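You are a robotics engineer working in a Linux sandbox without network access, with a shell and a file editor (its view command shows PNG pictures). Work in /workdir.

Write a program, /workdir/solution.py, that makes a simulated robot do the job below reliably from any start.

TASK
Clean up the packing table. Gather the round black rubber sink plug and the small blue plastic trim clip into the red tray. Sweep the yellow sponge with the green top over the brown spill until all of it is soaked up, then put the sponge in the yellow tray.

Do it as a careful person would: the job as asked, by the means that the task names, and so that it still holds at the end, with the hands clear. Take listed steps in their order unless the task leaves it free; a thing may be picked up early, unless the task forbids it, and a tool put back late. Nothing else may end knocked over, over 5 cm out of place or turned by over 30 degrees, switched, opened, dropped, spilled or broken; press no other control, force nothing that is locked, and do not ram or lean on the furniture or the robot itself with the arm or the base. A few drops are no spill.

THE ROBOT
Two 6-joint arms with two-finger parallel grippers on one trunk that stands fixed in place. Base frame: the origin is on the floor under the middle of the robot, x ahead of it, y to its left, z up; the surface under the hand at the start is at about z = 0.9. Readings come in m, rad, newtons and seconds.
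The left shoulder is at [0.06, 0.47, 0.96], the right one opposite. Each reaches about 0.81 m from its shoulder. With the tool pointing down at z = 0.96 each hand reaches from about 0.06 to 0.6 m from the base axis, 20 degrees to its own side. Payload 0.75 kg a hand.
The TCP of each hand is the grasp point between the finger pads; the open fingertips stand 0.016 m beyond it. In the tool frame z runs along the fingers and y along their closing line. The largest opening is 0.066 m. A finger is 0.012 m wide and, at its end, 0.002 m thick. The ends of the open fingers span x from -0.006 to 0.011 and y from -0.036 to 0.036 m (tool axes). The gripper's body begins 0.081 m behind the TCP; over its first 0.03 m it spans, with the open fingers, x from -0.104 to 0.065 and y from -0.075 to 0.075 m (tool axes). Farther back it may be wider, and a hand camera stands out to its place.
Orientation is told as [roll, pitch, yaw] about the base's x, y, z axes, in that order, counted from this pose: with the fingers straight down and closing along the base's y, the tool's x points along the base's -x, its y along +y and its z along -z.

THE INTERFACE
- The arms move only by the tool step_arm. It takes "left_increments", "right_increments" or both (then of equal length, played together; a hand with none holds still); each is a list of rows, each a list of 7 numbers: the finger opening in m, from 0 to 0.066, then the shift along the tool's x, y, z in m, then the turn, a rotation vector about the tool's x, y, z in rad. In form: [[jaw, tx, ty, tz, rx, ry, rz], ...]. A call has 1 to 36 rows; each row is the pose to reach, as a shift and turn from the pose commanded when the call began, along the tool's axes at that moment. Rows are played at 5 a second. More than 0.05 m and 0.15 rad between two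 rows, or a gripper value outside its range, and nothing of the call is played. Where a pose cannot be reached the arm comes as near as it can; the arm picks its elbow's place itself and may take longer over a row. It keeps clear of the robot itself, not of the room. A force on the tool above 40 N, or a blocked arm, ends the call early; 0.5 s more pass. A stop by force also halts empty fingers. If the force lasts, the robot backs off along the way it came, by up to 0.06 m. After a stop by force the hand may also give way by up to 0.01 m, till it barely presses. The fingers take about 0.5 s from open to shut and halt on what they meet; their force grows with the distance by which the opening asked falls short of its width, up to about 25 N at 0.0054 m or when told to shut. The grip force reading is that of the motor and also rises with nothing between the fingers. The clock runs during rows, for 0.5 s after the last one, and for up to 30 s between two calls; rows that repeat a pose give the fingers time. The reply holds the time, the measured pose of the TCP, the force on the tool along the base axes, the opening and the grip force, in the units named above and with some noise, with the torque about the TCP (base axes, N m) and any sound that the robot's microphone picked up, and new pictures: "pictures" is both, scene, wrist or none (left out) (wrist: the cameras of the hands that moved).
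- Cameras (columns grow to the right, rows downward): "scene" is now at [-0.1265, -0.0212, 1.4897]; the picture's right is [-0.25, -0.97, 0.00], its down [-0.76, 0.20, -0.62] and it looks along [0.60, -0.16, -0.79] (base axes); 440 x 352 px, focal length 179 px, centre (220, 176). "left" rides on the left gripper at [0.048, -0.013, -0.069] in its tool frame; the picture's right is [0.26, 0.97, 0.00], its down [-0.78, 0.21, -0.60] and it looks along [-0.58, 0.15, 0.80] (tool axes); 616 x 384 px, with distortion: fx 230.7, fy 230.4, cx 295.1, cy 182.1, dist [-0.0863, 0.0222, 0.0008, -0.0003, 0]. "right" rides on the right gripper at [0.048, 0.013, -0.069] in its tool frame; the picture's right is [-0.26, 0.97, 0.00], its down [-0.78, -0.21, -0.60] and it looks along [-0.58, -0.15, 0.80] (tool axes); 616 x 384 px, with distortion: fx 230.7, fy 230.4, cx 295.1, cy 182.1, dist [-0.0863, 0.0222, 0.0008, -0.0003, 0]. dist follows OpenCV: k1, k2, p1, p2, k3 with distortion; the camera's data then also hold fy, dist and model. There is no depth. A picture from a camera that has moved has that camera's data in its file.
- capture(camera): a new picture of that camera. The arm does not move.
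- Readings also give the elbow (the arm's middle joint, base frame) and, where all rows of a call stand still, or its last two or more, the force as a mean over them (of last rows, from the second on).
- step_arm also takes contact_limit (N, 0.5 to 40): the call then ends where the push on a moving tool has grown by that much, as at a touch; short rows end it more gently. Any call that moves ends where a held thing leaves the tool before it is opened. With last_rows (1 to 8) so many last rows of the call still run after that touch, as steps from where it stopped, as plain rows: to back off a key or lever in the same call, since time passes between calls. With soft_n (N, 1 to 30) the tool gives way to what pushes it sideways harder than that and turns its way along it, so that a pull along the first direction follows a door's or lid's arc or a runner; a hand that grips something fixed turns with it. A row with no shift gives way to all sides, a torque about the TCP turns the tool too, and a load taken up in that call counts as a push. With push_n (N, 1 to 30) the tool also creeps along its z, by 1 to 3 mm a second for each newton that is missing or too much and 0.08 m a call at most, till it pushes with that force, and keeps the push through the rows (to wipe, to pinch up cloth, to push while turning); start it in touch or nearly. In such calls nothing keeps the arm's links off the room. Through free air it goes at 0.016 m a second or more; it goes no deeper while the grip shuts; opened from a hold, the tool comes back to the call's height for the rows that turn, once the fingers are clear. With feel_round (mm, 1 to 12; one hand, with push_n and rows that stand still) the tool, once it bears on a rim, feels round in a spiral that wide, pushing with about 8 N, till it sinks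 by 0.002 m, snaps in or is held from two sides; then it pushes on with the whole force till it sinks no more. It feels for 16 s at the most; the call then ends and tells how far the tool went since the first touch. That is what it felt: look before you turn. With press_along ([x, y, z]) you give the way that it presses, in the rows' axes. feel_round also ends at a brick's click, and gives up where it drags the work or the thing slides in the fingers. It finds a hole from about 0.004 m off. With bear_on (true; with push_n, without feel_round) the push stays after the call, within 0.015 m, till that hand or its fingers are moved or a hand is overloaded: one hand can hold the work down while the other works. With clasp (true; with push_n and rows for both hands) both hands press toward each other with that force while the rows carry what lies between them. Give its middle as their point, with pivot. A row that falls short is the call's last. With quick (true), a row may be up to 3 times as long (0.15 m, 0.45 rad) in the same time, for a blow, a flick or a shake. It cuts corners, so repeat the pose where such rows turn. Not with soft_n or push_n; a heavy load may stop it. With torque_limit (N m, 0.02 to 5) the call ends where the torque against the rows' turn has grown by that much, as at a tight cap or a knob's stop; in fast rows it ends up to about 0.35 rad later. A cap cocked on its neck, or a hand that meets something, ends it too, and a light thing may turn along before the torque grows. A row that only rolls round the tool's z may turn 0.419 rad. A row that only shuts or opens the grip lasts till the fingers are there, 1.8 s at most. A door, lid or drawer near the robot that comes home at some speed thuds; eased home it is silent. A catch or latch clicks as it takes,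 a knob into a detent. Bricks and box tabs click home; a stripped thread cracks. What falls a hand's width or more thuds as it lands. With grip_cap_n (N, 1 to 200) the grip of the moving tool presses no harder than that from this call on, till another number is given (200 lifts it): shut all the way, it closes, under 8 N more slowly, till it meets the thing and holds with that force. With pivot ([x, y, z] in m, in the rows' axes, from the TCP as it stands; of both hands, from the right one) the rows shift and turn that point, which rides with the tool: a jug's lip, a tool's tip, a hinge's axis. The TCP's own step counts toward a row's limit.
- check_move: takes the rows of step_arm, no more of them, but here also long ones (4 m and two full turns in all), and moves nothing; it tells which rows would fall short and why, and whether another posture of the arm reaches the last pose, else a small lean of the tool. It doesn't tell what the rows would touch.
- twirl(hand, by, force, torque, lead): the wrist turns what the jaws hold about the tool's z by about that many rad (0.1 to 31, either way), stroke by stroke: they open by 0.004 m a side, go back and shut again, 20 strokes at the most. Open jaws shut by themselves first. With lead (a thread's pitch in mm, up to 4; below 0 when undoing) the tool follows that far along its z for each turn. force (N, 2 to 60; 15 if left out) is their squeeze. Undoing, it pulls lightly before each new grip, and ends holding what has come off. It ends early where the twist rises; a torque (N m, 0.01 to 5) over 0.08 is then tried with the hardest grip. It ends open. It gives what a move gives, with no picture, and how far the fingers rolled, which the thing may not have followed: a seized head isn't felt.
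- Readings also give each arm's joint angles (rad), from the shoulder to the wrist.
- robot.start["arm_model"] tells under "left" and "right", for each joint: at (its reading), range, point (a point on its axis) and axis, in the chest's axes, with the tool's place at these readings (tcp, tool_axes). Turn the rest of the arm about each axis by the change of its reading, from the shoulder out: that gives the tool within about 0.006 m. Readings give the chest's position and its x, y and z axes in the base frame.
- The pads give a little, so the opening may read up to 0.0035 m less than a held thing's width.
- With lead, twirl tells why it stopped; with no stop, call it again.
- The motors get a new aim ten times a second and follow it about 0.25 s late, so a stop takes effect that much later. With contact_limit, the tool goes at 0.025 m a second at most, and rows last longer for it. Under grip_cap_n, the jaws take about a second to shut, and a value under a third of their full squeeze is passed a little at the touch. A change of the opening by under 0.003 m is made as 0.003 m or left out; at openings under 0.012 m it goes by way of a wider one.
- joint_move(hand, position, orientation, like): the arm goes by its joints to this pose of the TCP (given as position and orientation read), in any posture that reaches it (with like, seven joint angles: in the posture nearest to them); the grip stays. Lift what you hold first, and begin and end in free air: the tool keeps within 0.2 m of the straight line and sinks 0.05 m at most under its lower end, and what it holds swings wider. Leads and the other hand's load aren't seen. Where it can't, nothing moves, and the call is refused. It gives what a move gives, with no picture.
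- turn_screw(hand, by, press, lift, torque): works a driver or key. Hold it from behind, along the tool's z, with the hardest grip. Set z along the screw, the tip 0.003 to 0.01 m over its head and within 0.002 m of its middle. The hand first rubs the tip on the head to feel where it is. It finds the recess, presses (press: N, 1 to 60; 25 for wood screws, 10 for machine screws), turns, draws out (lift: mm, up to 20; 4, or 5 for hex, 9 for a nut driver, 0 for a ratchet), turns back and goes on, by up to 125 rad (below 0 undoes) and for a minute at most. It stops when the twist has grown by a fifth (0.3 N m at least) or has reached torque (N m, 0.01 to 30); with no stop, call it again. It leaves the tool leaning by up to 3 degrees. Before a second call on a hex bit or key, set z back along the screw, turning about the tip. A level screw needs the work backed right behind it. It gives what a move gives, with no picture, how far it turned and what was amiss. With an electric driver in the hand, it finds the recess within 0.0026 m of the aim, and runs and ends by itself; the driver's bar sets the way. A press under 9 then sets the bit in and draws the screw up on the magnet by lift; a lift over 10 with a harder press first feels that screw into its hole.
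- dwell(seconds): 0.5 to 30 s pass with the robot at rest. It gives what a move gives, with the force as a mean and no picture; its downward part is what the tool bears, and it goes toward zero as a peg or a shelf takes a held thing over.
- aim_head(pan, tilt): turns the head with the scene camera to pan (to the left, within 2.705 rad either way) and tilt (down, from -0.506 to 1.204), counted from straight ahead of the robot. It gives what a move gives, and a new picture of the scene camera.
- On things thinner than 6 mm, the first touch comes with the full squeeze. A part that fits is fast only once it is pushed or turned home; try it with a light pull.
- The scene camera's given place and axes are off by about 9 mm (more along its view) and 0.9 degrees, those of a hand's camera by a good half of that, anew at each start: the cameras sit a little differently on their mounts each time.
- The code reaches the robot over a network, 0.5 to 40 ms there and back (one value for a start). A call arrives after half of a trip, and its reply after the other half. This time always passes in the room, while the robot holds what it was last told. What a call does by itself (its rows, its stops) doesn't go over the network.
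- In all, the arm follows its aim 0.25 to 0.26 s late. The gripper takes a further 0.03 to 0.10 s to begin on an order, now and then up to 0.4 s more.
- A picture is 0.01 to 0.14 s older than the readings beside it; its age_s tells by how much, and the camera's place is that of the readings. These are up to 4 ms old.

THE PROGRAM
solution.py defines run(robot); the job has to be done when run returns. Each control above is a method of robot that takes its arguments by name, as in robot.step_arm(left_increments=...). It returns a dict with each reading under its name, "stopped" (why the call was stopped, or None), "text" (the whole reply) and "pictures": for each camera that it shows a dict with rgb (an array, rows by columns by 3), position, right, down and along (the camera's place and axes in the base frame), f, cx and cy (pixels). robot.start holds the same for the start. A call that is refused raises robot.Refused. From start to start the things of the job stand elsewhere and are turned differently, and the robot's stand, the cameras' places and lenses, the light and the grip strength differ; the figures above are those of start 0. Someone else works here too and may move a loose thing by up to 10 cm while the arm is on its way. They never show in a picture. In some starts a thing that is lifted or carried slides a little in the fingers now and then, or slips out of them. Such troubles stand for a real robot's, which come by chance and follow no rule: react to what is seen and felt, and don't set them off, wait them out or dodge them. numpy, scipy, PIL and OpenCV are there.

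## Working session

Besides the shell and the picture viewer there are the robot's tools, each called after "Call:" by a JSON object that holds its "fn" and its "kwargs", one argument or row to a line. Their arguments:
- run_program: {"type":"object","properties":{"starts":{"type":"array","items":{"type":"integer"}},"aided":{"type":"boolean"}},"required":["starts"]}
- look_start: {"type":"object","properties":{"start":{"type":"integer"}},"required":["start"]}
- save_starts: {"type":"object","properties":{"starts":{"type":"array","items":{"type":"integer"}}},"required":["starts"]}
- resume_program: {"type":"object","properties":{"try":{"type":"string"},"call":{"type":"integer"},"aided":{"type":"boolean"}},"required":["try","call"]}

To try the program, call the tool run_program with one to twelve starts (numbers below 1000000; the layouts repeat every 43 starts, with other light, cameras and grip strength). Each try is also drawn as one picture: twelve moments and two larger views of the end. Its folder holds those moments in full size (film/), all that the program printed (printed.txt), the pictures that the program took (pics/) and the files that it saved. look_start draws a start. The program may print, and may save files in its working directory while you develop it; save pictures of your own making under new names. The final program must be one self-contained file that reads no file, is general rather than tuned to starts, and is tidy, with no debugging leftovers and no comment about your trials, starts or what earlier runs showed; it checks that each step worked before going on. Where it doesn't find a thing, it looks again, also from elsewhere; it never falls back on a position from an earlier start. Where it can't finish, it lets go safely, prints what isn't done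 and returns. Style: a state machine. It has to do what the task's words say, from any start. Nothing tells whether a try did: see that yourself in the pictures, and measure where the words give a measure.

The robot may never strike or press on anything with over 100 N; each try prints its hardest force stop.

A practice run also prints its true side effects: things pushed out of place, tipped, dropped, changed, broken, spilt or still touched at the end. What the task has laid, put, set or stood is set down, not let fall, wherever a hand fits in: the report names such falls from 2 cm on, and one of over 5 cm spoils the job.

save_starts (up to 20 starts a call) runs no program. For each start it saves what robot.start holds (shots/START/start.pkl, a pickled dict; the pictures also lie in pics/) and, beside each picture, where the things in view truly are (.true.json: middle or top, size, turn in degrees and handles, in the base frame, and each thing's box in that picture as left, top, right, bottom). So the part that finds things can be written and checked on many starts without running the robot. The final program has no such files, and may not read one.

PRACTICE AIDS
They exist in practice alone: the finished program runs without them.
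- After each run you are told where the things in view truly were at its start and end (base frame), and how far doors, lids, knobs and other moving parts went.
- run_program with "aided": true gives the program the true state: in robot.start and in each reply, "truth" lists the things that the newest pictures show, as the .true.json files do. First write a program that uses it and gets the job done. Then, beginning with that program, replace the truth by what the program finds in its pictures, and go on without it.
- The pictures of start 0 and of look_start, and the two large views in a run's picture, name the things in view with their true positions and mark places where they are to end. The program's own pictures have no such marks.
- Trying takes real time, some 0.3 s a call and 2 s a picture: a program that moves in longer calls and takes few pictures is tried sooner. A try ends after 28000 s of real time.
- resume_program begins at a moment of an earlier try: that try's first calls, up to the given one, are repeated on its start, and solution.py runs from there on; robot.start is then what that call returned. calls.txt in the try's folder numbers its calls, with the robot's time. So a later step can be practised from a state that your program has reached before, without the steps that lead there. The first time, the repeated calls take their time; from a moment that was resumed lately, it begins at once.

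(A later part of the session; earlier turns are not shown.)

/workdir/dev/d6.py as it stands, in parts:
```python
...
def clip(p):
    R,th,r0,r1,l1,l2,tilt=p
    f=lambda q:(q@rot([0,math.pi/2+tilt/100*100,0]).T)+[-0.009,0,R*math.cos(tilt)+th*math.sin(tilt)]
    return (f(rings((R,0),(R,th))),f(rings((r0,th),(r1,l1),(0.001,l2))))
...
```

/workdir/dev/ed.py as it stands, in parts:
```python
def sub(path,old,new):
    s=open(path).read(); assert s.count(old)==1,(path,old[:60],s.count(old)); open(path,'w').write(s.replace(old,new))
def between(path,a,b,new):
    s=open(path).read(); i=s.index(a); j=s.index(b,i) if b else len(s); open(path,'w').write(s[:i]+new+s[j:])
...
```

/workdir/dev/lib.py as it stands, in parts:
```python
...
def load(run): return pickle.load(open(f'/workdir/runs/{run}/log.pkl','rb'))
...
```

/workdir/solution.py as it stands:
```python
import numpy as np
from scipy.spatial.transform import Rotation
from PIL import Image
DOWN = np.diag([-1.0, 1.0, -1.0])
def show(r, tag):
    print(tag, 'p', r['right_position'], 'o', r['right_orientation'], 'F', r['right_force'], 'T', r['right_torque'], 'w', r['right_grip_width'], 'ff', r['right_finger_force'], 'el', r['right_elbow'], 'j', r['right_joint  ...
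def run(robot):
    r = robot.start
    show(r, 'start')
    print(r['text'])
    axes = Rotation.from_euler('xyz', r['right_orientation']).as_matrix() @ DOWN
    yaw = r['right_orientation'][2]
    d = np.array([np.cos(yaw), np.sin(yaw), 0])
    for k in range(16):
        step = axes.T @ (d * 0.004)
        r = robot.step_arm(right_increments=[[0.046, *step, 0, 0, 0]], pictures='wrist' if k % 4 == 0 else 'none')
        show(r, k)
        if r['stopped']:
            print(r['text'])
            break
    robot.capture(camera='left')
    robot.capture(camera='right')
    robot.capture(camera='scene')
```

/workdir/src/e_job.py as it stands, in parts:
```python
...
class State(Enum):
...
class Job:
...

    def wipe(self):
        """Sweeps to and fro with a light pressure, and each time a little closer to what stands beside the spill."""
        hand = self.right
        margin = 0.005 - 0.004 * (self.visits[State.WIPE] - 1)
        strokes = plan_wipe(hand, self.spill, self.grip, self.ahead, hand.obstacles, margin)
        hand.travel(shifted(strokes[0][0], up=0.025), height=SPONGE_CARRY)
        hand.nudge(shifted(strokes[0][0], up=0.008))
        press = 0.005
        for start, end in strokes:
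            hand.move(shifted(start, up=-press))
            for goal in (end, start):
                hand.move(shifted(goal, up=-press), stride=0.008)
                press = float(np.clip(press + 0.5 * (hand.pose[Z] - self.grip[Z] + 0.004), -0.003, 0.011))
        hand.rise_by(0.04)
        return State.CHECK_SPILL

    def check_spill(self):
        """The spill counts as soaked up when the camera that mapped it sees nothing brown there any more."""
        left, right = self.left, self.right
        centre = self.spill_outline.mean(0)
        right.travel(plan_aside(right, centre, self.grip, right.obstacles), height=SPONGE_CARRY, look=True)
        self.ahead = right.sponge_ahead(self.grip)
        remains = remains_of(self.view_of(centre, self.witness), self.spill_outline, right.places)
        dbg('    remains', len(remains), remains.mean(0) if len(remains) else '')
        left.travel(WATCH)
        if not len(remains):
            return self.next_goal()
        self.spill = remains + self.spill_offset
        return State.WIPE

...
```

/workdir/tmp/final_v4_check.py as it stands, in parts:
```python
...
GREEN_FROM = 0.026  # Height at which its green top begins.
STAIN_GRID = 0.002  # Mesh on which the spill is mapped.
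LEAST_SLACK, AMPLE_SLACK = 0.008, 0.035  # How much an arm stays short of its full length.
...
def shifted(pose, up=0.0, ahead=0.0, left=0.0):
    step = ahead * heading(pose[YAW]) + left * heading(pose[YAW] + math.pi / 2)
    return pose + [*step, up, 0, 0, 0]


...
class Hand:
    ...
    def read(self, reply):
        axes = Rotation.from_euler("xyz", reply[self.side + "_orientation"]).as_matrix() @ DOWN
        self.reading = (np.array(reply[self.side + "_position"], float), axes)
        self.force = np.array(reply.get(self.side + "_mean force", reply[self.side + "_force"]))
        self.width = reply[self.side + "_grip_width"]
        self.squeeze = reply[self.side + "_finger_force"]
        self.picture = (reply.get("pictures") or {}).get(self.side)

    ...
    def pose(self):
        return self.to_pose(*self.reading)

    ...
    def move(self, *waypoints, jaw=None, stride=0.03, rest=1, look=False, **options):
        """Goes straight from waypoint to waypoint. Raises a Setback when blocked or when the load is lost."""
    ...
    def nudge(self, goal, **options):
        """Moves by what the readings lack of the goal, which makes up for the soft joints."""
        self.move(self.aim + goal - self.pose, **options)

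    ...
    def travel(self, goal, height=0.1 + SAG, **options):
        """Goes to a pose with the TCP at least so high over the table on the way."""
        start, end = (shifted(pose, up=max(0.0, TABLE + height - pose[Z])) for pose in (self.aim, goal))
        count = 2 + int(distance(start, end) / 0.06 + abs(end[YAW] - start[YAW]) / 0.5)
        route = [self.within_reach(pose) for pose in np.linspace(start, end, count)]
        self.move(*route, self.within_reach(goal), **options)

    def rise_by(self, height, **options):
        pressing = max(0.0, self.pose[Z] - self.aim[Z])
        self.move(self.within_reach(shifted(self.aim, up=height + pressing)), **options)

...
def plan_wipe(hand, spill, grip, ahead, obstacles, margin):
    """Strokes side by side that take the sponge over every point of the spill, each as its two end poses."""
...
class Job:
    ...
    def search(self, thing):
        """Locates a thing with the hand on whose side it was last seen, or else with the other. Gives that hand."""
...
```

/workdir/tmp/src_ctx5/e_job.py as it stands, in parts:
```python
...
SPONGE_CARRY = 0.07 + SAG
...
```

```bash
cd /workdir && head -30 runs/081_start458/printed.txt | cut -c1-330; python3 dev/strip.py runs/081_start458 $(ls runs/081_start458/pics | grep png | tail -3 | sed 's/.png//') 2>&1 | tail -3; cat dev/strip.py
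```

```text
start p [0.3983, -0.296, 0.922] o [0.051, -0.522, 0.497] F [15.3, -1.1, 8.4] T [-0.33, 0.31, 0.1] w 0.0531 ff 6.5 el [0.091, -0.456, 1.2641] j [0.431, -0.086, 0.0, 2.255, 0.19, 0.463, -0.229] None
t: 315.5
left_position: [0.3317, 0.2694, 1.0892]
left_orientation: [-0.035, 0.033, -1.003]
left_force: [-0.6, -0.1, 0.6]
left_torque: [-0.01, 0.0, -0.02]
left_grip_width: 0.066
left_finger_force: 0.2
left_joint angles: [0.625, -0.038, 0.0, 1.522, 0.021, 1.703, -0.377]
left_elbow: [0.0991, 0.442, 1.262]
right_position: [0.3983, -0.296, 0.922]
right_orientation: [0.051, -0.522, 0.497]
right_force: [15.3, -1.1, 8.4]
right_torque: [-0.33, 0.31, 0.1]
right_grip_width: 0.0531
right_finger_force: 6.5
right_joint angles: [0.431, -0.086, 0.0, 2.255, 0.19, 0.463, -0.229]
right_elbow: [0.091, -0.456, 1.2641]
right joints allow a turn about the tool's z of: [3.316, -2.793]
chest position: [0.0001, -0.0001, 0.96]
chest axes: [[1.0, 0.0, 0.0], [0.0, 1.0, 0.0], [0.0, 0.0, 1.0]]
head pan, tilt: [-0.002, 0.798]
stops so far: 6, the hardest at 40 N
0 p [0.3978, -0.2949, 0.922] o [0.052, -0.522, 0.495] F [-2.4, -7.6, 7.4] T [-0.28, 0.11, -0.02] w 0.0529 ff 5.9 el [0.091, -0.456, 1.2641] j [0.435, -0.086, 0.0, 2.255, 0.188, 0.463, -0.223] None
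1 p [0.3982, -0.2932, 0.922] o [0.059, -0.519, 0.489] F [-14.6, -10.8, 7.2] T [-0.23, -0.32, -0.18] w 0.0526 ff 4.5 el [0.092, -0.455, 1.2641] j [0.438, -0.082, 0.0, 2.248, 0.19, 0.466, -0.216] None
2 p [0.4, -0.2907, 0.9222] o [0.063, -0.517, 0.485] F [-14.5, -9.3, 4.4] T [-0.05, -0.18, -0.07] w 0.0526 ff 4.7 el [0.0941, -0.4541, 1.2637] j [0.442, -0.072, 0.0, 2.238, 0.188, 0.471, -0.209] None
3 p [0.4033, -0.2879, 0.9222] o [0.066, -0.515, 0.485] F [-18.9, -11.0, 9.8] T [-0.32, -0.02, -0.31] w 0.0525 ff 4.3 el [0.098, -0.452, 1.2629] j [0.443, -0.059, 0.0, 2.222, 0.188, 0.475, -0.206] None
4 p [0.4059, -0.286, 0.9222] o [0.066, -0.515, 0.485] F [-19.4, -11.4, 9.0] T [-0.34, -0.06, -0.3] w 0.0525 ff 4.2 el [0.1001, -0.4509, 1.263] j [0.445, -0.049, 0.0, 2.21, 0.188, 0.478, -0.202] None
5 p [0.4094, -0.2838, 0.9225] o [0.066, -0.515, 0.485] F [-20.2, -12.2, 10.0] T [-0.31, 0.08, -0.25] w 0.0525 ff 4.2 el [0.104, -0.4491, 1.2619] j [0.447, -0.038, 0.0, 2.196, 0.187, 0.48, -0.201] None
6 p [0.4128, -0.2816, 0.9223] o [0.068, -0.513, 0.483] F [-19.8, -11.8, 9.3] T [-0.22, 0.02, -0.23] w 0.0525 ff 3.8 el [0.107, -0.448, 1.261] j [0.449, -0.026, 0.0, 2.182, 0.185, 0.483, -0.197] None
    fp = builtins.open(filename, "rb")
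FileNotFoundError: [Errno 2] No such file or directory: '/workdir/runs/runs/081_start458/pics/212_left.png'
import sys
from PIL import Image,ImageDraw
run,ns=sys.argv[1],sys.argv[2:]
o=Image.new('RGB',(4*308,192*-(-len(ns)//4)))
for i,n in enumerate(ns):
    im=Image.open(f'/workdir/runs/{run}/pics/{n}.png').convert('RGB').resize((308,192)); ImageDraw.Draw(im).text((2,2),n,fill=(255,0,255)); o.paste(im,(308*(i%4),192*(i//4)))
o.save('/workdir/tmp/b.png')
```

```bash
cd /workdir && ls runs/081_start458/pics | grep png | tail -8; python3 - <<'EOF'
from PIL import Image
import glob
fs=sorted(glob.glob('/workdir/runs/081_start458/pics/*.png'))[-3:]
o=Image.new('RGB',(1232,768))
for i,f in enumerate(fs):
    o.paste(Image.open(f).convert('RGB'),(616*(i%2),384*(i//2)))
o.save('/workdir/tmp/b.png')
EOF
cat > tmp/wipestat.py <<'EOF'
import glob,re,numpy as np
for f in sorted(glob.glob('/workdir/runs/*/trace.txt')):
    L=open(f).read().split('\n')
    on=False; rows=[]; gz=None
    for i,l in enumerate(L):
        if l.startswith('STATE'):
            on = l.strip()=='STATE WIPE' and not rows
            continue
        m=re.search(r'#\d+ r t=\S+ n=(\d+) p=(\[.*?\]) o=(\[.*?\]) F=(\[.*?\]) w=(\S+)',l)
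        if on and m:
            rows.append((int(m[1]),eval(m[2]),eval(m[3]),eval(m[4]),'stopped' in l))
    st=[r for r in rows[2:] if r[0]>=6]
    if len(st)>3:
        F=np.array([r[3] for r in st]); z=np.array([r[1][2] for r in st])
        print(f.split('/')[-2], 'lean %.2f'%-st[0][2][1], 'z %.4f'%z[-4:].mean(), 'Fh %.1f max %.1f'%(np.hypot(F[:,0],F[:,1]).mean(), np.linalg.norm(F,axis=1).max()), 'Fz %.1f'%F[:,2].mean(), 'xy', np.round(st[0][1][:2],2), 'STOP' if any(r[4] for r in rows) else '')
EOF
python3 tmp/wipestat.py | tail -70
```

```text
196_right.png
200_right.png
204_right.png
208_right.png
212_left.png
213_right.png
214_scene.png
061_start30 lean 0.46 z 0.9272 Fh 18.5 max 20.5 Fz 4.2 xy [ 0.46 -0.07] 
062_start114 lean 0.46 z 0.9230 Fh 16.9 max 19.5 Fz 6.2 xy [ 0.45 -0.27] 
062_start157 lean 0.47 z 0.9232 Fh 16.4 max 20.7 Fz 5.3 xy [ 0.46 -0.26] 
062_start200 lean 0.46 z 0.9229 Fh 16.3 max 18.1 Fz 4.6 xy [ 0.46 -0.26] 
062_start243 lean 0.46 z 0.9233 Fh 17.9 max 21.8 Fz 6.4 xy [ 0.46 -0.26] 
062_start286 lean 0.41 z 0.9226 Fh 15.6 max 16.4 Fz 2.2 xy [ 0.44 -0.29] 
062_start71 lean 0.46 z 0.9234 Fh 16.0 max 18.0 Fz 4.4 xy [ 0.46 -0.26] STOP
064_start332 lean 0.43 z 0.9229 Fh 19.0 max 20.3 Fz 0.9 xy [ 0.45 -0.08] 
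064_start333 lean 0.49 z 0.9274 Fh 17.7 max 18.7 Fz 2.7 xy [ 0.4  -0.12] 
064_start334 lean 0.44 z 0.9248 Fh 21.5 max 24.2 Fz 2.5 xy [ 0.42 -0.  ] 
064_start335 lean 0.25 z 0.9254 Fh 20.1 max 22.0 Fz 3.6 xy [ 0.41 -0.05] 
064_start336 lean 0.20 z 0.9262 Fh 19.8 max 21.6 Fz 3.1 xy [ 0.45 -0.12] 
064_start337 lean 0.54 z 0.9314 Fh 21.6 max 23.5 Fz 3.4 xy [0.45 0.01] 
064_start338 lean 0.32 z 0.9243 Fh 16.7 max 17.8 Fz 1.9 xy [ 0.41 -0.11] 
064_start340 lean 0.41 z 0.9242 Fh 14.3 max 16.1 Fz 1.2 xy [ 0.41 -0.12] 
064_start341 lean 0.29 z 0.9248 Fh 17.7 max 20.3 Fz 1.0 xy [ 0.41 -0.03] 
064_start342 lean 0.18 z 0.9237 Fh 20.5 max 21.8 Fz 2.0 xy [ 0.41 -0.12] 
064_start343 lean 0.33 z 0.9241 Fh 17.6 max 19.2 Fz 4.4 xy [ 0.42 -0.11] 
064_start40 lean 0.33 z 0.9255 Fh 17.1 max 18.6 Fz 2.1 xy [ 0.41 -0.06] 
065_start344 lean 0.45 z 0.9216 Fh 17.0 max 19.0 Fz 3.5 xy [ 0.41 -0.1 ] 
065_start345 lean 0.27 z 0.9227 Fh 21.1 max 23.2 Fz 2.4 xy [ 0.47 -0.06] 
065_start346 lean 0.45 z 0.9245 Fh 17.2 max 18.6 Fz 1.1 xy [ 0.42 -0.12] 
065_start347 lean 0.48 z 0.9229 Fh 18.3 max 20.4 Fz 3.4 xy [ 0.41 -0.05] 
065_start348 lean 0.37 z 0.9243 Fh 19.0 max 20.8 Fz 4.0 xy [ 0.46 -0.12] 
065_start349 lean 0.20 z 0.9253 Fh 20.1 max 21.9 Fz 1.4 xy [ 0.42 -0.06] 
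065_start350 lean 0.45 z 0.9243 Fh 21.6 max 23.6 Fz 3.9 xy [ 0.42 -0.  ] 
065_start351 lean 0.36 z 0.9241 Fh 17.2 max 18.3 Fz 1.4 xy [ 0.42 -0.11] 
065_start352 lean 0.44 z 0.9234 Fh 17.7 max 19.1 Fz 1.0 xy [ 0.46 -0.06] 
065_start353 lean 0.48 z 0.9263 Fh 18.1 max 20.2 Fz 5.8 xy [ 0.51 -0.12] 
065_start354 lean 0.34 z 0.9265 Fh 27.3 max 31.3 Fz 2.5 xy [ 0.46 -0.01] 
065_start355 lean 0.21 z 0.9245 Fh 23.3 max 26.1 Fz 1.4 xy [ 0.46 -0.05] 
066_start356 lean 0.29 z 0.9232 Fh 18.7 max 20.0 Fz 1.9 xy [ 0.41 -0.11] 
066_start357 lean 0.45 z 0.9242 Fh 16.9 max 18.5 Fz 3.2 xy [ 0.41 -0.1 ] 
066_start358 lean 0.47 z 0.9238 Fh 18.1 max 20.2 Fz 4.0 xy [ 0.46 -0.17] 
066_start359 lean 0.28 z 0.9260 Fh 15.5 max 17.0 Fz -0.5 xy [ 0.41 -0.12] 
066_start360 lean 0.48 z 0.9235 Fh 15.2 max 17.5 Fz 5.0 xy [ 0.39 -0.1 ] 
066_start361 lean 0.26 z 0.9240 Fh 22.0 max 25.2 Fz 3.8 xy [0.41 0.01] 
066_start362 lean 0.27 z 0.9248 Fh 19.8 max 21.5 Fz 3.4 xy [ 0.41 -0.06] 
066_start363 lean 0.22 z 0.9198 Fh 28.9 max 34.7 Fz 0.4 xy [ 0.46 -0.01] 
066_start364 lean 0.44 z 0.9235 Fh 17.7 max 18.8 Fz 2.4 xy [ 0.42 -0.11] 
066_start365 lean 0.22 z 0.9259 Fh 16.3 max 17.3 Fz 0.9 xy [ 0.42 -0.12] 
066_start366 lean 0.51 z 0.9248 Fh 19.6 max 21.2 Fz 1.3 xy [ 0.44 -0.06] 
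066_start367 lean 0.48 z 0.9267 Fh 19.1 max 21.0 Fz 2.1 xy [0.41 0.01] 
068_start368 lean 0.53 z 0.9240 Fh 18.4 max 21.2 Fz 6.2 xy [ 0.46 -0.06] 
068_start369 lean 0.22 z 0.9234 Fh 21.2 max 25.3 Fz 1.9 xy [ 0.45 -0.06] STOP
068_start370 lean 0.38 z 0.9237 Fh 21.4 max 22.9 Fz 4.1 xy [ 0.41 -0.  ] 
068_start371 lean 0.42 z 0.9266 Fh 21.6 max 22.9 Fz 1.2 xy [ 0.46 -0.07] 
068_start372 lean 0.46 z 0.9233 Fh 16.8 max 20.8 Fz 5.3 xy [ 0.46 -0.26] STOP
068_start373 lean 0.39 z 0.9256 Fh 18.2 max 19.7 Fz 2.0 xy [ 0.41 -0.12] 
068_start374 lean 0.46 z 0.9274 Fh 18.1 max 20.5 Fz 4.6 xy [ 0.46 -0.07] 
068_start375 lean 0.43 z 0.9236 Fh 19.3 max 21.4 Fz 0.4 xy [ 0.46 -0.07] 
068_start376 lean 0.50 z 0.9266 Fh 17.3 max 19.1 Fz 2.2 xy [ 0.39 -0.12] 
068_start377 lean 0.30 z 0.9239 Fh 24.2 max 27.5 Fz 2.6 xy [ 0.42 -0.  ] 
068_start378 lean 0.24 z 0.9255 Fh 19.9 max 21.6 Fz 3.7 xy [ 0.41 -0.05] 
068_start379 lean 0.27 z 0.9229 Fh 19.5 max 20.9 Fz 3.1 xy [ 0.46 -0.12] 
069_start377 lean 0.30 z 0.9235 Fh 21.1 max 27.5 Fz 1.4 xy [ 0.42 -0.  ] STOP
070_start380 lean 0.54 z 0.9300 Fh 21.4 max 23.3 Fz 3.5 xy [0.45 0.  ] 
070_start381 lean 0.32 z 0.9241 Fh 16.3 max 17.6 Fz 2.5 xy [ 0.41 -0.11] 
070_start382 lean 0.18 z 0.9225 Fh 22.6 max 25.8 Fz 2.1 xy [ 0.42 -0.01] 
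070_start383 lean 0.30 z 0.9242 Fh 15.2 max 16.2 Fz 1.7 xy [ 0.41 -0.11] 
070_start384 lean 0.33 z 0.9253 Fh 17.4 max 19.4 Fz 2.1 xy [ 0.41 -0.05] 
070_start385 lean 0.17 z 0.9233 Fh 20.3 max 22.1 Fz 3.2 xy [ 0.41 -0.12] 
070_start386 lean 0.34 z 0.9241 Fh 17.3 max 19.7 Fz 4.7 xy [ 0.42 -0.11] 
070_start387 lean 0.46 z 0.9228 Fh 17.1 max 20.2 Fz 4.5 xy [ 0.41 -0.11] 
070_start388 lean 0.42 z 0.9218 Fh 19.4 max 21.2 Fz 2.5 xy [ 0.47 -0.06] 
070_start389 lean 0.41 z 0.9251 Fh 17.5 max 18.8 Fz 1.5 xy [ 0.42 -0.11] 
070_start390 lean 0.48 z 0.9228 Fh 18.8 max 20.2 Fz 3.0 xy [ 0.41 -0.05] STOP
070_start391 lean 0.34 z 0.9250 Fh 19.1 max 20.8 Fz 4.1 xy [ 0.45 -0.12] 
072_start392 lean 0.20 z 0.9254 Fh 20.2 max 21.8 Fz 1.8 xy [ 0.42 -0.06] 
074_start409 lean 0.51 z 0.9249 Fh 19.6 max 21.3 Fz 2.2 xy [ 0.44 -0.06] 
```

View /workdir/tmp/b.png

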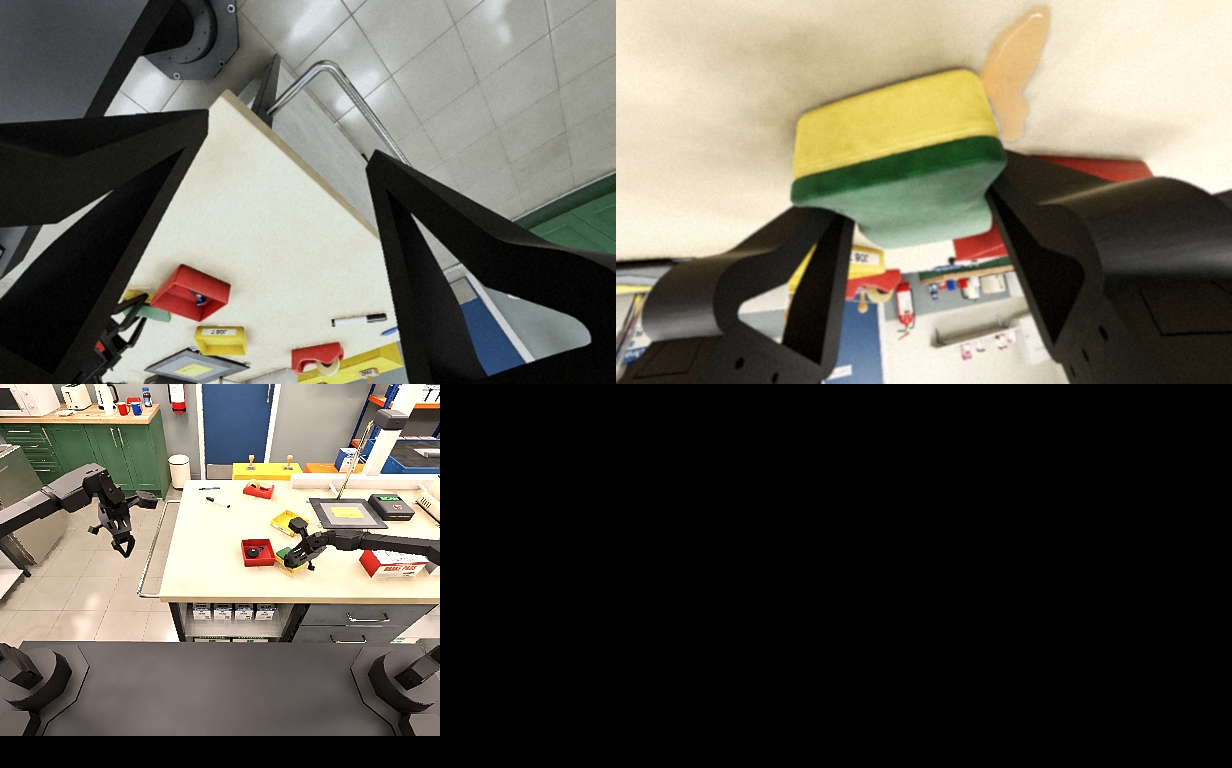

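```bash
cd /workdir && cat > tmp/exp_stop.py <<'EOF'
import numpy as np
from scipy.spatial.transform import Rotation
DOWN = np.diag([-1.0, 1.0, -1.0])
def show(r, tag):
    print(tag, 'p', r['right_position'], 'o', r['right_orientation'], 'F', r['right_force'], 'w', r['right_grip_width'], 'ff', r['right_finger_force'], (r['stopped'] or '')[:300])
def run(robot):
    r = robot.start
    axes = Rotation.from_euler('xyz', r['right_orientation']).as_matrix() @ DOWN
    yaw = r['right_orientation'][2]
    d = np.array([np.cos(yaw), np.sin(yaw), 0])
    def go(v, stride, tag):
        n = int(np.ceil(np.linalg.norm(v) / stride))
        rows = [[0.046, *(axes.T @ v * min(k + 1, n) / n), 0, 0, 0] for k in range(n + 1)]
        r = robot.step_arm(right_increments=rows)
        show(r, tag)
        return r['stopped']
    go(np.array([0, 0, 0.008]), 0.01, 'up')
    for k in range(6):
        for stride in (0.004, 0.008):
            if go(d * 0.064, stride, f'fwd {8 - 2 * k} {stride}') or go(-d * 0.064, stride, 'back'):
                return
        go(np.array([0, 0, -0.002]), 0.01, 'down')
EOF
cp tmp/exp_stop.py solution.py
```

```text
(no output)
```

Call:
{"fn": "resume_program", "kwargs": {
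  "try": "080_start458",
  "call": 159
}}

```text
start 458: the program ran to its end; ended at 379 s after 24 calls; force stops 1, the hardest at 40 N; side effects: wash sponge is still touched; picture: runs/082_start458/film.png
truly, at the start (base frame, m): parts tray middle [0.483, -0.137, 0.92], turned 96.0 degrees; sink plug middle [0.644, -0.133, 0.91], turned 51.0 degrees; sponge middle [0.415, -0.392, 0.916]; parts tray middle [0.676, -0.3, 0.915], turned -136.0 degrees; brake pad box middle [0.43, -0.6, 0.937], turned -86.0 degrees
truly, at the end (base frame, m): trim clip middle [0.512, -0.154, 0.913], turned 149.0 degrees; parts tray middle [0.486, -0.138, 0.92], turned 94.0 degrees; sink plug middle [0.494, -0.123, 0.914], turned 69.0 degrees; sponge middle [0.408, -0.277, 0.916]; parts tray middle [0.676, -0.3, 0.915], turned -136.0 degrees; brake pad box middle [0.43, -0.6, 0.937], turned -86.0 degrees; top packing table drawer middle [0.475, -0.555, 0.72], slid to 0.0 (shut 0.0, open 0.336); oil filter box middle [0.496, -0.216, 0.532], turned -88.0 degrees; oil filter box middle [0.499, -0.114, 0.532], turned -88.0 degrees
truly, parts that move: top packing table drawer slides from 0 (shut) to 336 (open) mm: 0 at the start, 0 to 0 on the way, 0 at the end
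up p [0.3928, -0.293, 0.9222] o [0.061, -0.504, 0.495] F [5.4, 0.5, -2.9] w 0.0526 ff 4.7 
fwd 8 0.004 p [0.4449, -0.2626, 0.9245] o [0.065, -0.508, 0.494] F [-12.9, -8.2, -1.3] w 0.0525 ff 4.5 
back p [0.3923, -0.2902, 0.9229] o [0.065, -0.497, 0.497] F [13.7, 6.8, 2.1] w 0.0525 ff 4.4 
fwd 8 0.008 p [0.4445, -0.2632, 0.9245] o [0.063, -0.508, 0.494] F [-13.0, -6.7, -1.3] w 0.0525 ff 4.9 
back p [0.3928, -0.2898, 0.9233] o [0.065, -0.498, 0.497] F [12.8, 7.8, 0.5] w 0.0525 ff 4.2 
down p [0.3927, -0.29, 0.9227] o [0.065, -0.503, 0.498] F [12.1, 6.1, 3.9] w 0.0525 ff 4.5 
fwd 6 0.004 p [0.4454, -0.2634, 0.9238] o [0.065, -0.51, 0.496] F [-13.1, -8.1, -1.0] w 0.0525 ff 4.4 
back p [0.3926, -0.29, 0.9226] o [0.065, -0.505, 0.499] F [13.2, 8.7, 3.2] w 0.0525 ff 4.0 
fwd 6 0.008 p [0.4439, -0.2632, 0.9234] o [0.064, -0.51, 0.494] F [-12.4, -7.5, -0.5] w 0.0525 ff 3.8 
back p [0.3929, -0.2896, 0.9227] o [0.064, -0.501, 0.497] F [12.7, 7.5, 3.4] w 0.0525 ff 4.6 
down p [0.3929, -0.2898, 0.9226] o [0.064, -0.506, 0.496] F [10.4, 6.9, 4.6] w 0.0525 ff 4.3 
fwd 4 0.004 p [0.4454, -0.2631, 0.9225] o [0.065, -0.511, 0.496] F [-12.4, -7.5, 2.1] w 0.0525 ff 4.4 
back p [0.3944, -0.2895, 0.9223] o [0.061, -0.512, 0.501] F [13.9, 7.6, 3.2] w 0.0525 ff 4.3 
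fwd 4 0.008 p [0.4462, -0.2627, 0.9226] o [0.065, -0.513, 0.495] F [-13.7, -7.3, 1.1] w 0.0525 ff 4.3 
back p [0.3946, -0.2891, 0.9222] o [0.061, -0.511, 0.502] F [13.1, 8.4, 3.9] w 0.0525 ff 4.5 
down p [0.3945, -0.2893, 0.9222] o [0.061, -0.517, 0.501] F [12.8, 7.6, 6.8] w 0.0525 ff 4.1 
fwd 2 0.004 p [0.4446, -0.2633, 0.9224] o [0.066, -0.511, 0.487] F [-15.5, -8.6, 5.1] w 0.0525 ff 4.2 
back p [0.3948, -0.289, 0.9222] o [0.059, -0.518, 0.506] F [14.5, 9.0, 5.8] w 0.0525 ff 4.1 
fwd 2 0.008 p [0.4447, -0.2633, 0.9224] o [0.066, -0.513, 0.487] F [-15.7, -9.3, 3.5] w 0.0525 ff 4.1 
back p [0.3949, -0.2889, 0.9223] o [0.058, -0.522, 0.508] F [15.0, 8.0, 5.4] w 0.0525 ff 4.2 
down p [0.3948, -0.289, 0.9222] o [0.058, -0.523, 0.508] F [13.4, 5.6, 7.9] w 0.0525 ff 3.6 
fwd 0 0.004 p [0.4444, -0.2636, 0.9224] o [0.068, -0.513, 0.485] F [-17.5, -10.5, 8.2] w 0.0525 ff 4.0 
back p [0.3953, -0.2887, 0.9223] o [0.057, -0.525, 0.51] F [14.2, 9.0, 7.5] w 0.0525 ff 3.9 
fwd 0 0.008 p [0.4007, -0.2861, 0.9224] o [0.066, -0.518, 0.492] F [9.4, 4.6, 5.7] w 0.0525 ff 4.5 stopped in row 4 (right hand): the force on the tool passed its limit at 40 N (the readings are from after the stop); the commanded pose is now the measured one
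```

```bash
cd /workdir && cat runs/082_start458/printed.txt | cut -c1-420; cp tmp/final_v4.py solution.py
```

```text
up p [0.3928, -0.293, 0.9222] o [0.061, -0.504, 0.495] F [5.4, 0.5, -2.9] w 0.0526 ff 4.7 
fwd 8 0.004 p [0.4449, -0.2626, 0.9245] o [0.065, -0.508, 0.494] F [-12.9, -8.2, -1.3] w 0.0525 ff 4.5 
back p [0.3923, -0.2902, 0.9229] o [0.065, -0.497, 0.497] F [13.7, 6.8, 2.1] w 0.0525 ff 4.4 
fwd 8 0.008 p [0.4445, -0.2632, 0.9245] o [0.063, -0.508, 0.494] F [-13.0, -6.7, -1.3] w 0.0525 ff 4.9 
back p [0.3928, -0.2898, 0.9233] o [0.065, -0.498, 0.497] F [12.8, 7.8, 0.5] w 0.0525 ff 4.2 
down p [0.3927, -0.29, 0.9227] o [0.065, -0.503, 0.498] F [12.1, 6.1, 3.9] w 0.0525 ff 4.5 
fwd 6 0.004 p [0.4454, -0.2634, 0.9238] o [0.065, -0.51, 0.496] F [-13.1, -8.1, -1.0] w 0.0525 ff 4.4 
back p [0.3926, -0.29, 0.9226] o [0.065, -0.505, 0.499] F [13.2, 8.7, 3.2] w 0.0525 ff 4.0 
fwd 6 0.008 p [0.4439, -0.2632, 0.9234] o [0.064, -0.51, 0.494] F [-12.4, -7.5, -0.5] w 0.0525 ff 3.8 
back p [0.3929, -0.2896, 0.9227] o [0.064, -0.501, 0.497] F [12.7, 7.5, 3.4] w 0.0525 ff 4.6 
down p [0.3929, -0.2898, 0.9226] o [0.064, -0.506, 0.496] F [10.4, 6.9, 4.6] w 0.0525 ff 4.3 
fwd 4 0.004 p [0.4454, -0.2631, 0.9225] o [0.065, -0.511, 0.496] F [-12.4, -7.5, 2.1] w 0.0525 ff 4.4 
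back p [0.3944, -0.2895, 0.9223] o [0.061, -0.512, 0.501] F [13.9, 7.6, 3.2] w 0.0525 ff 4.3 
fwd 4 0.008 p [0.4462, -0.2627, 0.9226] o [0.065, -0.513, 0.495] F [-13.7, -7.3, 1.1] w 0.0525 ff 4.3 
back p [0.3946, -0.2891, 0.9222] o [0.061, -0.511, 0.502] F [13.1, 8.4, 3.9] w 0.0525 ff 4.5 
down p [0.3945, -0.2893, 0.9222] o [0.061, -0.517, 0.501] F [12.8, 7.6, 6.8] w 0.0525 ff 4.1 
fwd 2 0.004 p [0.4446, -0.2633, 0.9224] o [0.066, -0.511, 0.487] F [-15.5, -8.6, 5.1] w 0.0525 ff 4.2 
back p [0.3948, -0.289, 0.9222] o [0.059, -0.518, 0.506] F [14.5, 9.0, 5.8] w 0.0525 ff 4.1 
fwd 2 0.008 p [0.4447, -0.2633, 0.9224] o [0.066, -0.513, 0.487] F [-15.7, -9.3, 3.5] w 0.0525 ff 4.1 
back p [0.3949, -0.2889, 0.9223] o [0.058, -0.522, 0.508] F [15.0, 8.0, 5.4] w 0.0525 ff 4.2 
down p [0.3948, -0.289, 0.9222] o [0.058, -0.523, 0.508] F [13.4, 5.6, 7.9] w 0.0525 ff 3.6 
fwd 0 0.004 p [0.4444, -0.2636, 0.9224] o [0.068, -0.513, 0.485] F [-17.5, -10.5, 8.2] w 0.0525 ff 4.0 
back p [0.3953, -0.2887, 0.9223] o [0.057, -0.525, 0.51] F [14.2, 9.0, 7.5] w 0.0525 ff 3.9 
fwd 0 0.008 p [0.4007, -0.2861, 0.9224] o [0.066, -0.518, 0.492] F [9.4, 4.6, 5.7] w 0.0525 ff 4.5 stopped in row 4 (right hand): the force on the tool passed its limit at 40 N (the readings are from after the stop); the commanded pose is now the measured one
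```

```bash
cd /workdir && for r in 068_start369 069_start377 070_start390 062_start71; do echo $r; awk '/^STATE/{s=$2} /stopped/{print s": "$0}' runs/$r/trace.txt | cut -c1-230; done; cat dev/replay.py | head -40; ls shots | head -3; ls shots | wc -l
```

```text
068_start369
WIPE:   #119 r t=204.4 n=9 p=[0.4238, -0.0777, 0.926] o=[0.003, -0.217, 0.848] F=[-4.0, -4.1, -1.3] w=0.0473 ff=5.5 pic  stopped in row 4 (right hand): the held thing left the tool; the commanded pose is now the measured one 
069_start377
SET_DOWN_PART:   #53 l t=105.7 n=3 p=[0.3891, 0.2791, 0.9204] o=[-0.028, 0.002, -0.129] F=[1.53, -0.27, 6.34] w=0.0113 ff=17.4 pic  stopped in row 3 (left hand): the held thing left the tool; the commanded pose is now the measured
PICK_SPONGE:   #103 r t=201.8 n=3 p=[0.3739, -0.158, 0.9272] o=[0.028, -0.284, 0.616] F=[12.31, 11.35, 0.52] w=0.0476 ff=5.2 pic  stopped in row 2 (right hand): the held thing left the tool; the commanded pose is now the measured 
PICK_SPONGE:   #104 r t=202.9 n=2 p=[0.3739, -0.158, 0.9272] o=[0.028, -0.284, 0.616] F=[1.63, 1.29, 1.64] w=0.0464 ff=5.4 pic  stopped in row 2 (right hand): the held thing left the tool; the commanded pose is now the measured on
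WIPE:   #110 r t=214.1 n=11 p=[0.41, -0.0182, 0.9226] o=[0.033, -0.307, 0.96] F=[5.2, 7.5, 3.5] w=0.0472 ff=5.2 pic  stopped in row 4 (right hand): the held thing left the tool; the commanded pose is now the measured one 
WIPE:   #111 r t=216.2 n=10 p=[0.3938, -0.0405, 0.922] o=[0.035, -0.302, 0.962] F=[-2.6, -4.0, -1.3] w=0.0468 ff=6.5 pic  stopped in row 5 (right hand): the held thing left the tool; the commanded pose is now the measured one 
070_start390
PICK_SPONGE:   #92 r t=170.6 n=3 p=[0.3242, -0.1865, 0.9264] o=[-0.007, -0.471, 1.335] F=[9.92, 8.52, -1.34] w=0.04 ff=7.8 pic  stopped in row 2 (right hand): the held thing left the tool; the commanded pose is now the measured on
PICK_SPONGE:   #94 r t=173.1 n=3 p=[0.3234, -0.1861, 0.9355] o=[0.002, -0.464, 1.333] F=[3.0, 2.2, 5.8] w=0.046 ff=5.1 pic  stopped in row 2 (right hand): the held thing left the tool; the commanded pose is now the measured one 
WIPE:   #97 r t=179.6 n=2 p=[0.3712, -0.1033, 0.9361] o=[-0.004, -0.475, 0.936] F=[0.5, 0.0, 1.4] w=0.0444 ff=5.6 pic  stopped in row 2 (right hand): the held thing left the tool; the commanded pose is now the measured one 
062_start71
WIPE:   #153 r t=303.5 n=7 p=[0.3925, -0.2455, 0.9233] o=[0.047, -0.456, 0.906] F=[10.3, 7.0, 5.1] w=0.0559 ff=3.4 pic  stopped in row 7 (right hand): the force on the tool passed its limit at 40 N (the readings are from after the
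WIPE: SETBACK the right arm was stopped on its way
import sys,glob,pickle,re,io,contextlib,numpy as np
new=open('/workdir/src/b_seeing.py').read(); new=new[new.index('def measure('):new.index('def refine_carton')].replace('measure(','measure2(')
class Fake:
    class Refused(Exception): pass
    def __init__(s,log): s.log=log; s.k=0; s.start=log[0][2]
    def __getattr__(s,n):
        def g(**k):
            s.k+=1
            if s.k>=len(s.log) or s.log[s.k][0]!=n: raise KeyboardInterrupt
            return s.log[s.k][2]
        return g
for d in sorted(d for r in sys.argv[1:] for d in glob.glob(f'/workdir/runs/{r}_start*')):
    g={'__name__':'builtins'}; exec(open(d+'/solution.py').read(),g); exec(new,g)
    old=g['measure']; fake=Fake(pickle.load(open(d+'/log.pkl','rb'))); n=[0]; out=[]
    def both(view,thing,doubt,near=None):
        a=old(view,thing,doubt,near); b=g['measure2'](view,thing,doubt,near); n[0]+=1
        if (a is None)!=(b is None): out.append((fake.k,thing.name,a and a.place,b and b.place))
        elif a is not None:
            dd=np.linalg.norm((a.place-b.place)[:2]); da=abs(g['wrap'](a.place[2]-b.place[2],a.shape.period)) if a.shape.period else 0
            if dd>0.0015 or da>0.05 or np.abs(a.error-b.error)[:2].max()>0.02: out.append((fake.k,thing.name,a.place,a.error,round(a.misfit,2),b.place,b.error,round(b.misfit,2)))
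        return a
    g['measure']=both
    try:
        with contextlib.redirect_stdout(io.StringIO()): g['_main'](fake)
    except KeyboardInterrupt: out.append(('diverged',fake.k))
    print(d.split('/')[-1],n[0],'fits',flush=True)
    for o in out: print('   ',*o,flush=True)
0
1
10
20
```

View /workdir/runs/080_start454/film.png

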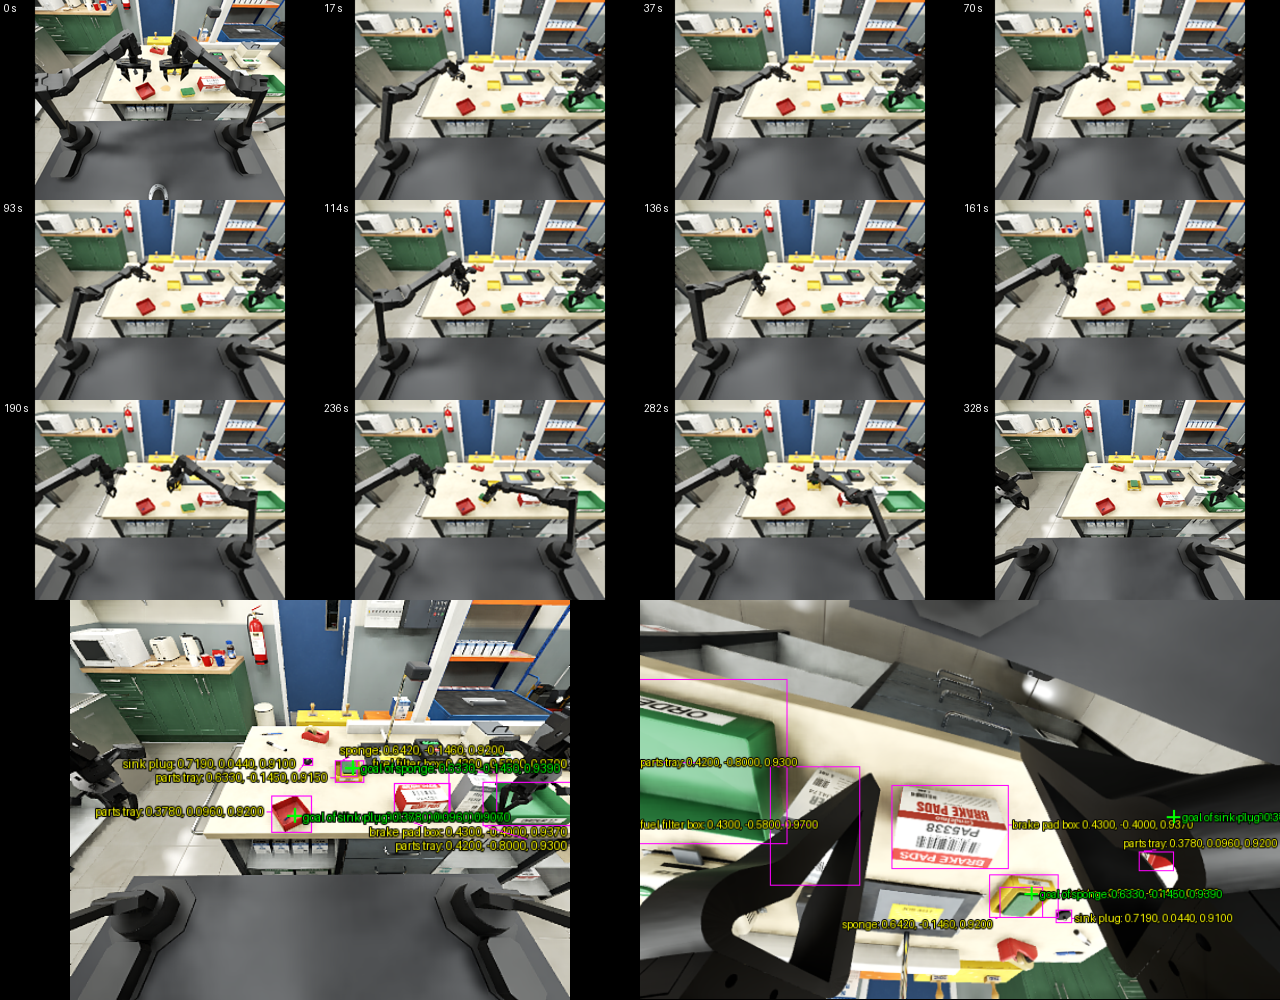

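```bash
cd /workdir && cat > tmp/reach.py <<'EOF'
import pickle, sys, numpy as np, math
g={'__name__':'builtins'}; exec(open('/workdir/tmp/final_v4.py').read(),g)
class R:
    start=pickle.load(open('/workdir/shots/0/start.pkl','rb'))
h=g['Hand'](R,'left')
print(h.shoulder,h.upper_arm,h.forearm,h.length)
b=math.atan2(0.044-0.47,0.719-0.06)
for lean in np.arange(0.6,1.5,0.1):
    out=[]
    for slack in (0.008,0.002,0.0):
        ds=np.arange(0.6,0.85,0.001)
        poses=np.array([g['pointing'](h.shoulder[:2]+d*g['heading'](b),0.006*math.sin(lean),b,lean) for d in ds])
        ok=h.slack(poses)>=slack
        out.append(ds[ok].max() if ok.any() else None)
    f,body=g['hand_outline'](0.066)
    print('lean %.1f'%lean,out,'body z %.4f'%(g['carried'](poses[:1],body)[...,2].min()-0.9), 'fingers z %.4f'%(g['carried'](poses[:1],f)[...,2].min()-0.9))
for d in np.arange(0.74,0.81,0.005):
    pl=np.r_[h.shoulder[:2]+d*g['heading'](b),0]
    try:
        p=g['plan_pick'](h,g['PLUG'],pl,0.066,{})
        print('%.3f'%d,p.round(3),h.slack(p[None]))
    except Exception as e: print('%.3f'%d,e)
EOF
python3 tmp/reach.py; python3 dev/strip.py 080_start454 $(ls runs/080_start454/pics | grep left.png | sed 's/.png//' | sed -n '3,14p')
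```

```text
[0.0599 0.4699 0.96  ] 0.30587020122921416 0.2999429945839709 0.19977402233523758
lean 0.6 [np.float64(0.7070000000000001), np.float64(0.7130000000000001), np.float64(0.7150000000000001)] body z 0.0409 fingers z -0.0000
lean 0.7 [np.float64(0.7260000000000001), np.float64(0.7320000000000001), np.float64(0.7340000000000001)] body z 0.0323 fingers z 0.0000
lean 0.8 [np.float64(0.7450000000000001), np.float64(0.7510000000000001), np.float64(0.7530000000000001)] body z 0.0234 fingers z 0.0000
lean 0.9 [np.float64(0.7610000000000001), np.float64(0.7670000000000001), np.float64(0.7690000000000001)] body z 0.0143 fingers z 0.0000
lean 1.0 [np.float64(0.7760000000000001), np.float64(0.7820000000000001), np.float64(0.7840000000000001)] body z 0.0051 fingers z 0.0000
lean 1.1 [np.float64(0.7880000000000001), np.float64(0.7940000000000002), np.float64(0.7960000000000002)] body z -0.0071 fingers z 0.0000
lean 1.2 [np.float64(0.7980000000000002), np.float64(0.8040000000000002), np.float64(0.8060000000000002)] body z -0.0204 fingers z 0.0000
lean 1.3 [np.float64(0.8050000000000002), np.float64(0.8110000000000002), np.float64(0.8130000000000002)] body z -0.0335 fingers z -0.0017
lean 1.4 [np.float64(0.8100000000000002), np.float64(0.8160000000000002), np.float64(0.8180000000000002)] body z -0.0463 fingers z -0.0101
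0.740 [ 0.674  0.073  0.914 -0.574  0.925  0.   ] [0.0290261]
0.745 [ 0.678  0.07   0.914 -0.574  0.925  0.   ] [0.02406779]
0.750 [ 0.683  0.067  0.914 -0.574  0.925  0.   ] [0.01910878]
0.755 [ 0.687  0.065  0.914 -0.574  0.925  0.   ] [0.01414908]
0.760 [ 0.691  0.062  0.914 -0.574  0.925  0.   ] [0.0091887]
0.765 [ 0.695  0.059  0.914 -0.574  0.975  0.   ] [0.01125468]
0.770 [ 0.699  0.057  0.914 -0.574  1.     0.   ] [0.00959056]
0.775 [ 0.698  0.057  0.914 -0.574  1.     0.   ] [0.0105852]
0.780 [ 0.698  0.057  0.914 -0.574  1.     0.   ] [0.0105852]
0.785 it lies out of reach
0.790 it lies out of reach
0.795 it lies out of reach
0.800 it lies out of reach
0.805 it lies out of reach
0.810 it lies out of reach
```

View /workdir/tmp/b.png

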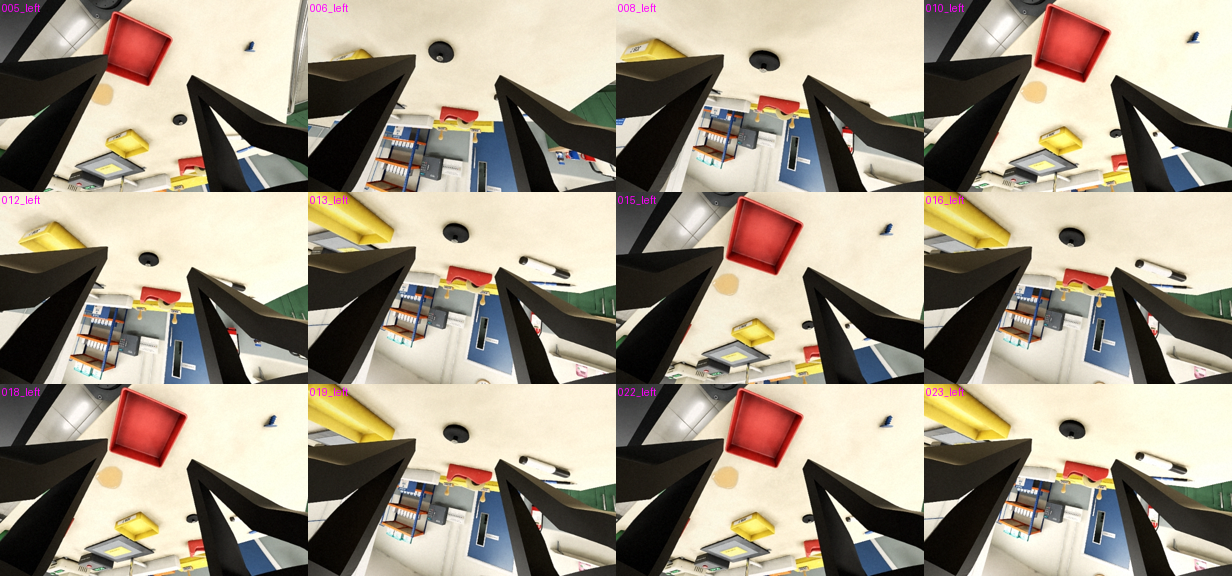

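```bash
cd /workdir && cp -r src tmp/src_ctx11 && python3 - <<'EOF'
exec(open('/workdir/dev/ed.py').read())
between(J,'''    def wipe(self):''','''    def check_spill(self):''','''    def wipe(self):
        """Sweeps to and fro with a light pressure: lighter after a setback, closer to the trays after a check."""
        hand, rounds = self.right, self.visits[State.CHECK_SPILL]
        setbacks = self.visits[State.WIPE] - 1 - rounds
        strokes = plan_wipe(hand, self.spill, self.grip, self.ahead, hand.obstacles, margin=0.005 - 0.004 * rounds)
        hand.travel(shifted(strokes[0][0], up=0.025), height=SPONGE_CARRY)
        hand.nudge(shifted(strokes[0][0], up=0.008))
        deepest = max(0.011 - 0.003 * setbacks, 0.0)
        press = min(0.005, deepest)
        for start, end in strokes:
            hand.move(shifted(start, up=-press))
            for goal in (end, start):
                hand.move(shifted(goal, up=-press), stride=0.005)
                lack = min(hand.pose[Z] - self.grip[Z] + 0.004, (WIPING_FORCE + rounds - hand.force[Z]) / 1000)
                press = float(np.clip(press + 0.5 * lack, -0.003, deepest))
        hand.rise_by(0.04)
        return State.CHECK_SPILL

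''')
sub(A,'''STAIN_GRID = 0.002''','''WIPING_FORCE = 5.0  # The most with which it is pressed on the table.
STAIN_GRID = 0.002''')
EOF
cat dev/ed.py; grep -n -A6 "def check_spill" src/e_job.py | head -12; cat build.py; cat dev/inject.py | head -60
```

```text
def sub(path,old,new):
    s=open(path).read(); assert s.count(old)==1,(path,old[:60],s.count(old)); open(path,'w').write(s.replace(old,new))
def between(path,a,b,new):
    s=open(path).read(); i=s.index(a); j=s.index(b,i) if b else len(s); open(path,'w').write(s[:i]+new+s[j:])
A='/workdir/src/a_geometry.py'; J='/workdir/src/e_job.py'; P='/workdir/src/d_planning.py'; B='/workdir/src/b_seeing.py'; C='/workdir/src/c_arm.py'
461:    def check_spill(self):
462-        """The spill counts as soaked up when the camera that mapped it sees nothing brown there any more."""
463-        left, right = self.left, self.right
464-        centre = self.spill_outline.mean(0)
465-        right.travel(plan_aside(right, centre, self.grip, right.obstacles), height=SPONGE_CARRY, look=True)
466-        self.ahead = right.sponge_ahead(self.grip)
467-        remains = remains_of(self.view_of(centre, self.witness), self.spill_outline, right.places)
import sys,glob,re
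src=''.join(open(f).read() for f in sorted(glob.glob('/workdir/src/[a-z]_*.py')))
if 'final' in sys.argv:
    src=''.join(l for l in src.splitlines(True) if not l.strip().startswith('dbg('))
else:
    for f in sys.argv[1:]: src+=open(f).read()
    src+=open('/workdir/dev/proxy.py').read()
compile(src,'solution.py','exec')
open('/workdir/solution.py','w').write(src); print(len(src.splitlines()),'lines')

_move=Hand.move
_todo={}
def _faulty(self,*wp,**k):
    import inspect
    fn=[f.function for f in inspect.stack()[1:4]]
    key=(self.load.name,fn[1]) if self.load and fn[0]=='travel' else None
    if key in _todo and distance(self.aim,wp[-1])>0.03:
        share=_todo.pop(key); n=len(wp)-1; u=share*(n-1); i=int(u)
        cut=wp[i]+(u-i)*(wp[min(i+1,n)]-wp[i])
        _move(self,*wp[:i+1],cut); load,jaw=self.load,self.jaw; self.load=None
        _move(self,jaw=OPEN if load is SPONGE else min(OPEN,self.width+0.012),rest=3); _move(self,jaw=jaw,rest=3); self.load=load
        print('INJECT',key,'share %.2f'%share,self.pose[:3].round(3))
        raise Setback(f"the {self.load.name} slipped out of the fingers")
    return _move(self,*wp,**k)
Hand.move=_faulty
def run(robot):
    rng=np.random.default_rng(int(robot.start['left_position'][0]*1e4)+SEED)
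    _todo.update({('sink plug','set_down_part'):rng.uniform(0.1,1),('trim clip','set_down_part'):rng.uniform(0.1,1)})
    _todo[('sponge',str(rng.choice(['wipe','stow_sponge','stow_sponge','stow_sponge'])))]=rng.uniform(0.3,0.9)
    Job(robot).run()
```

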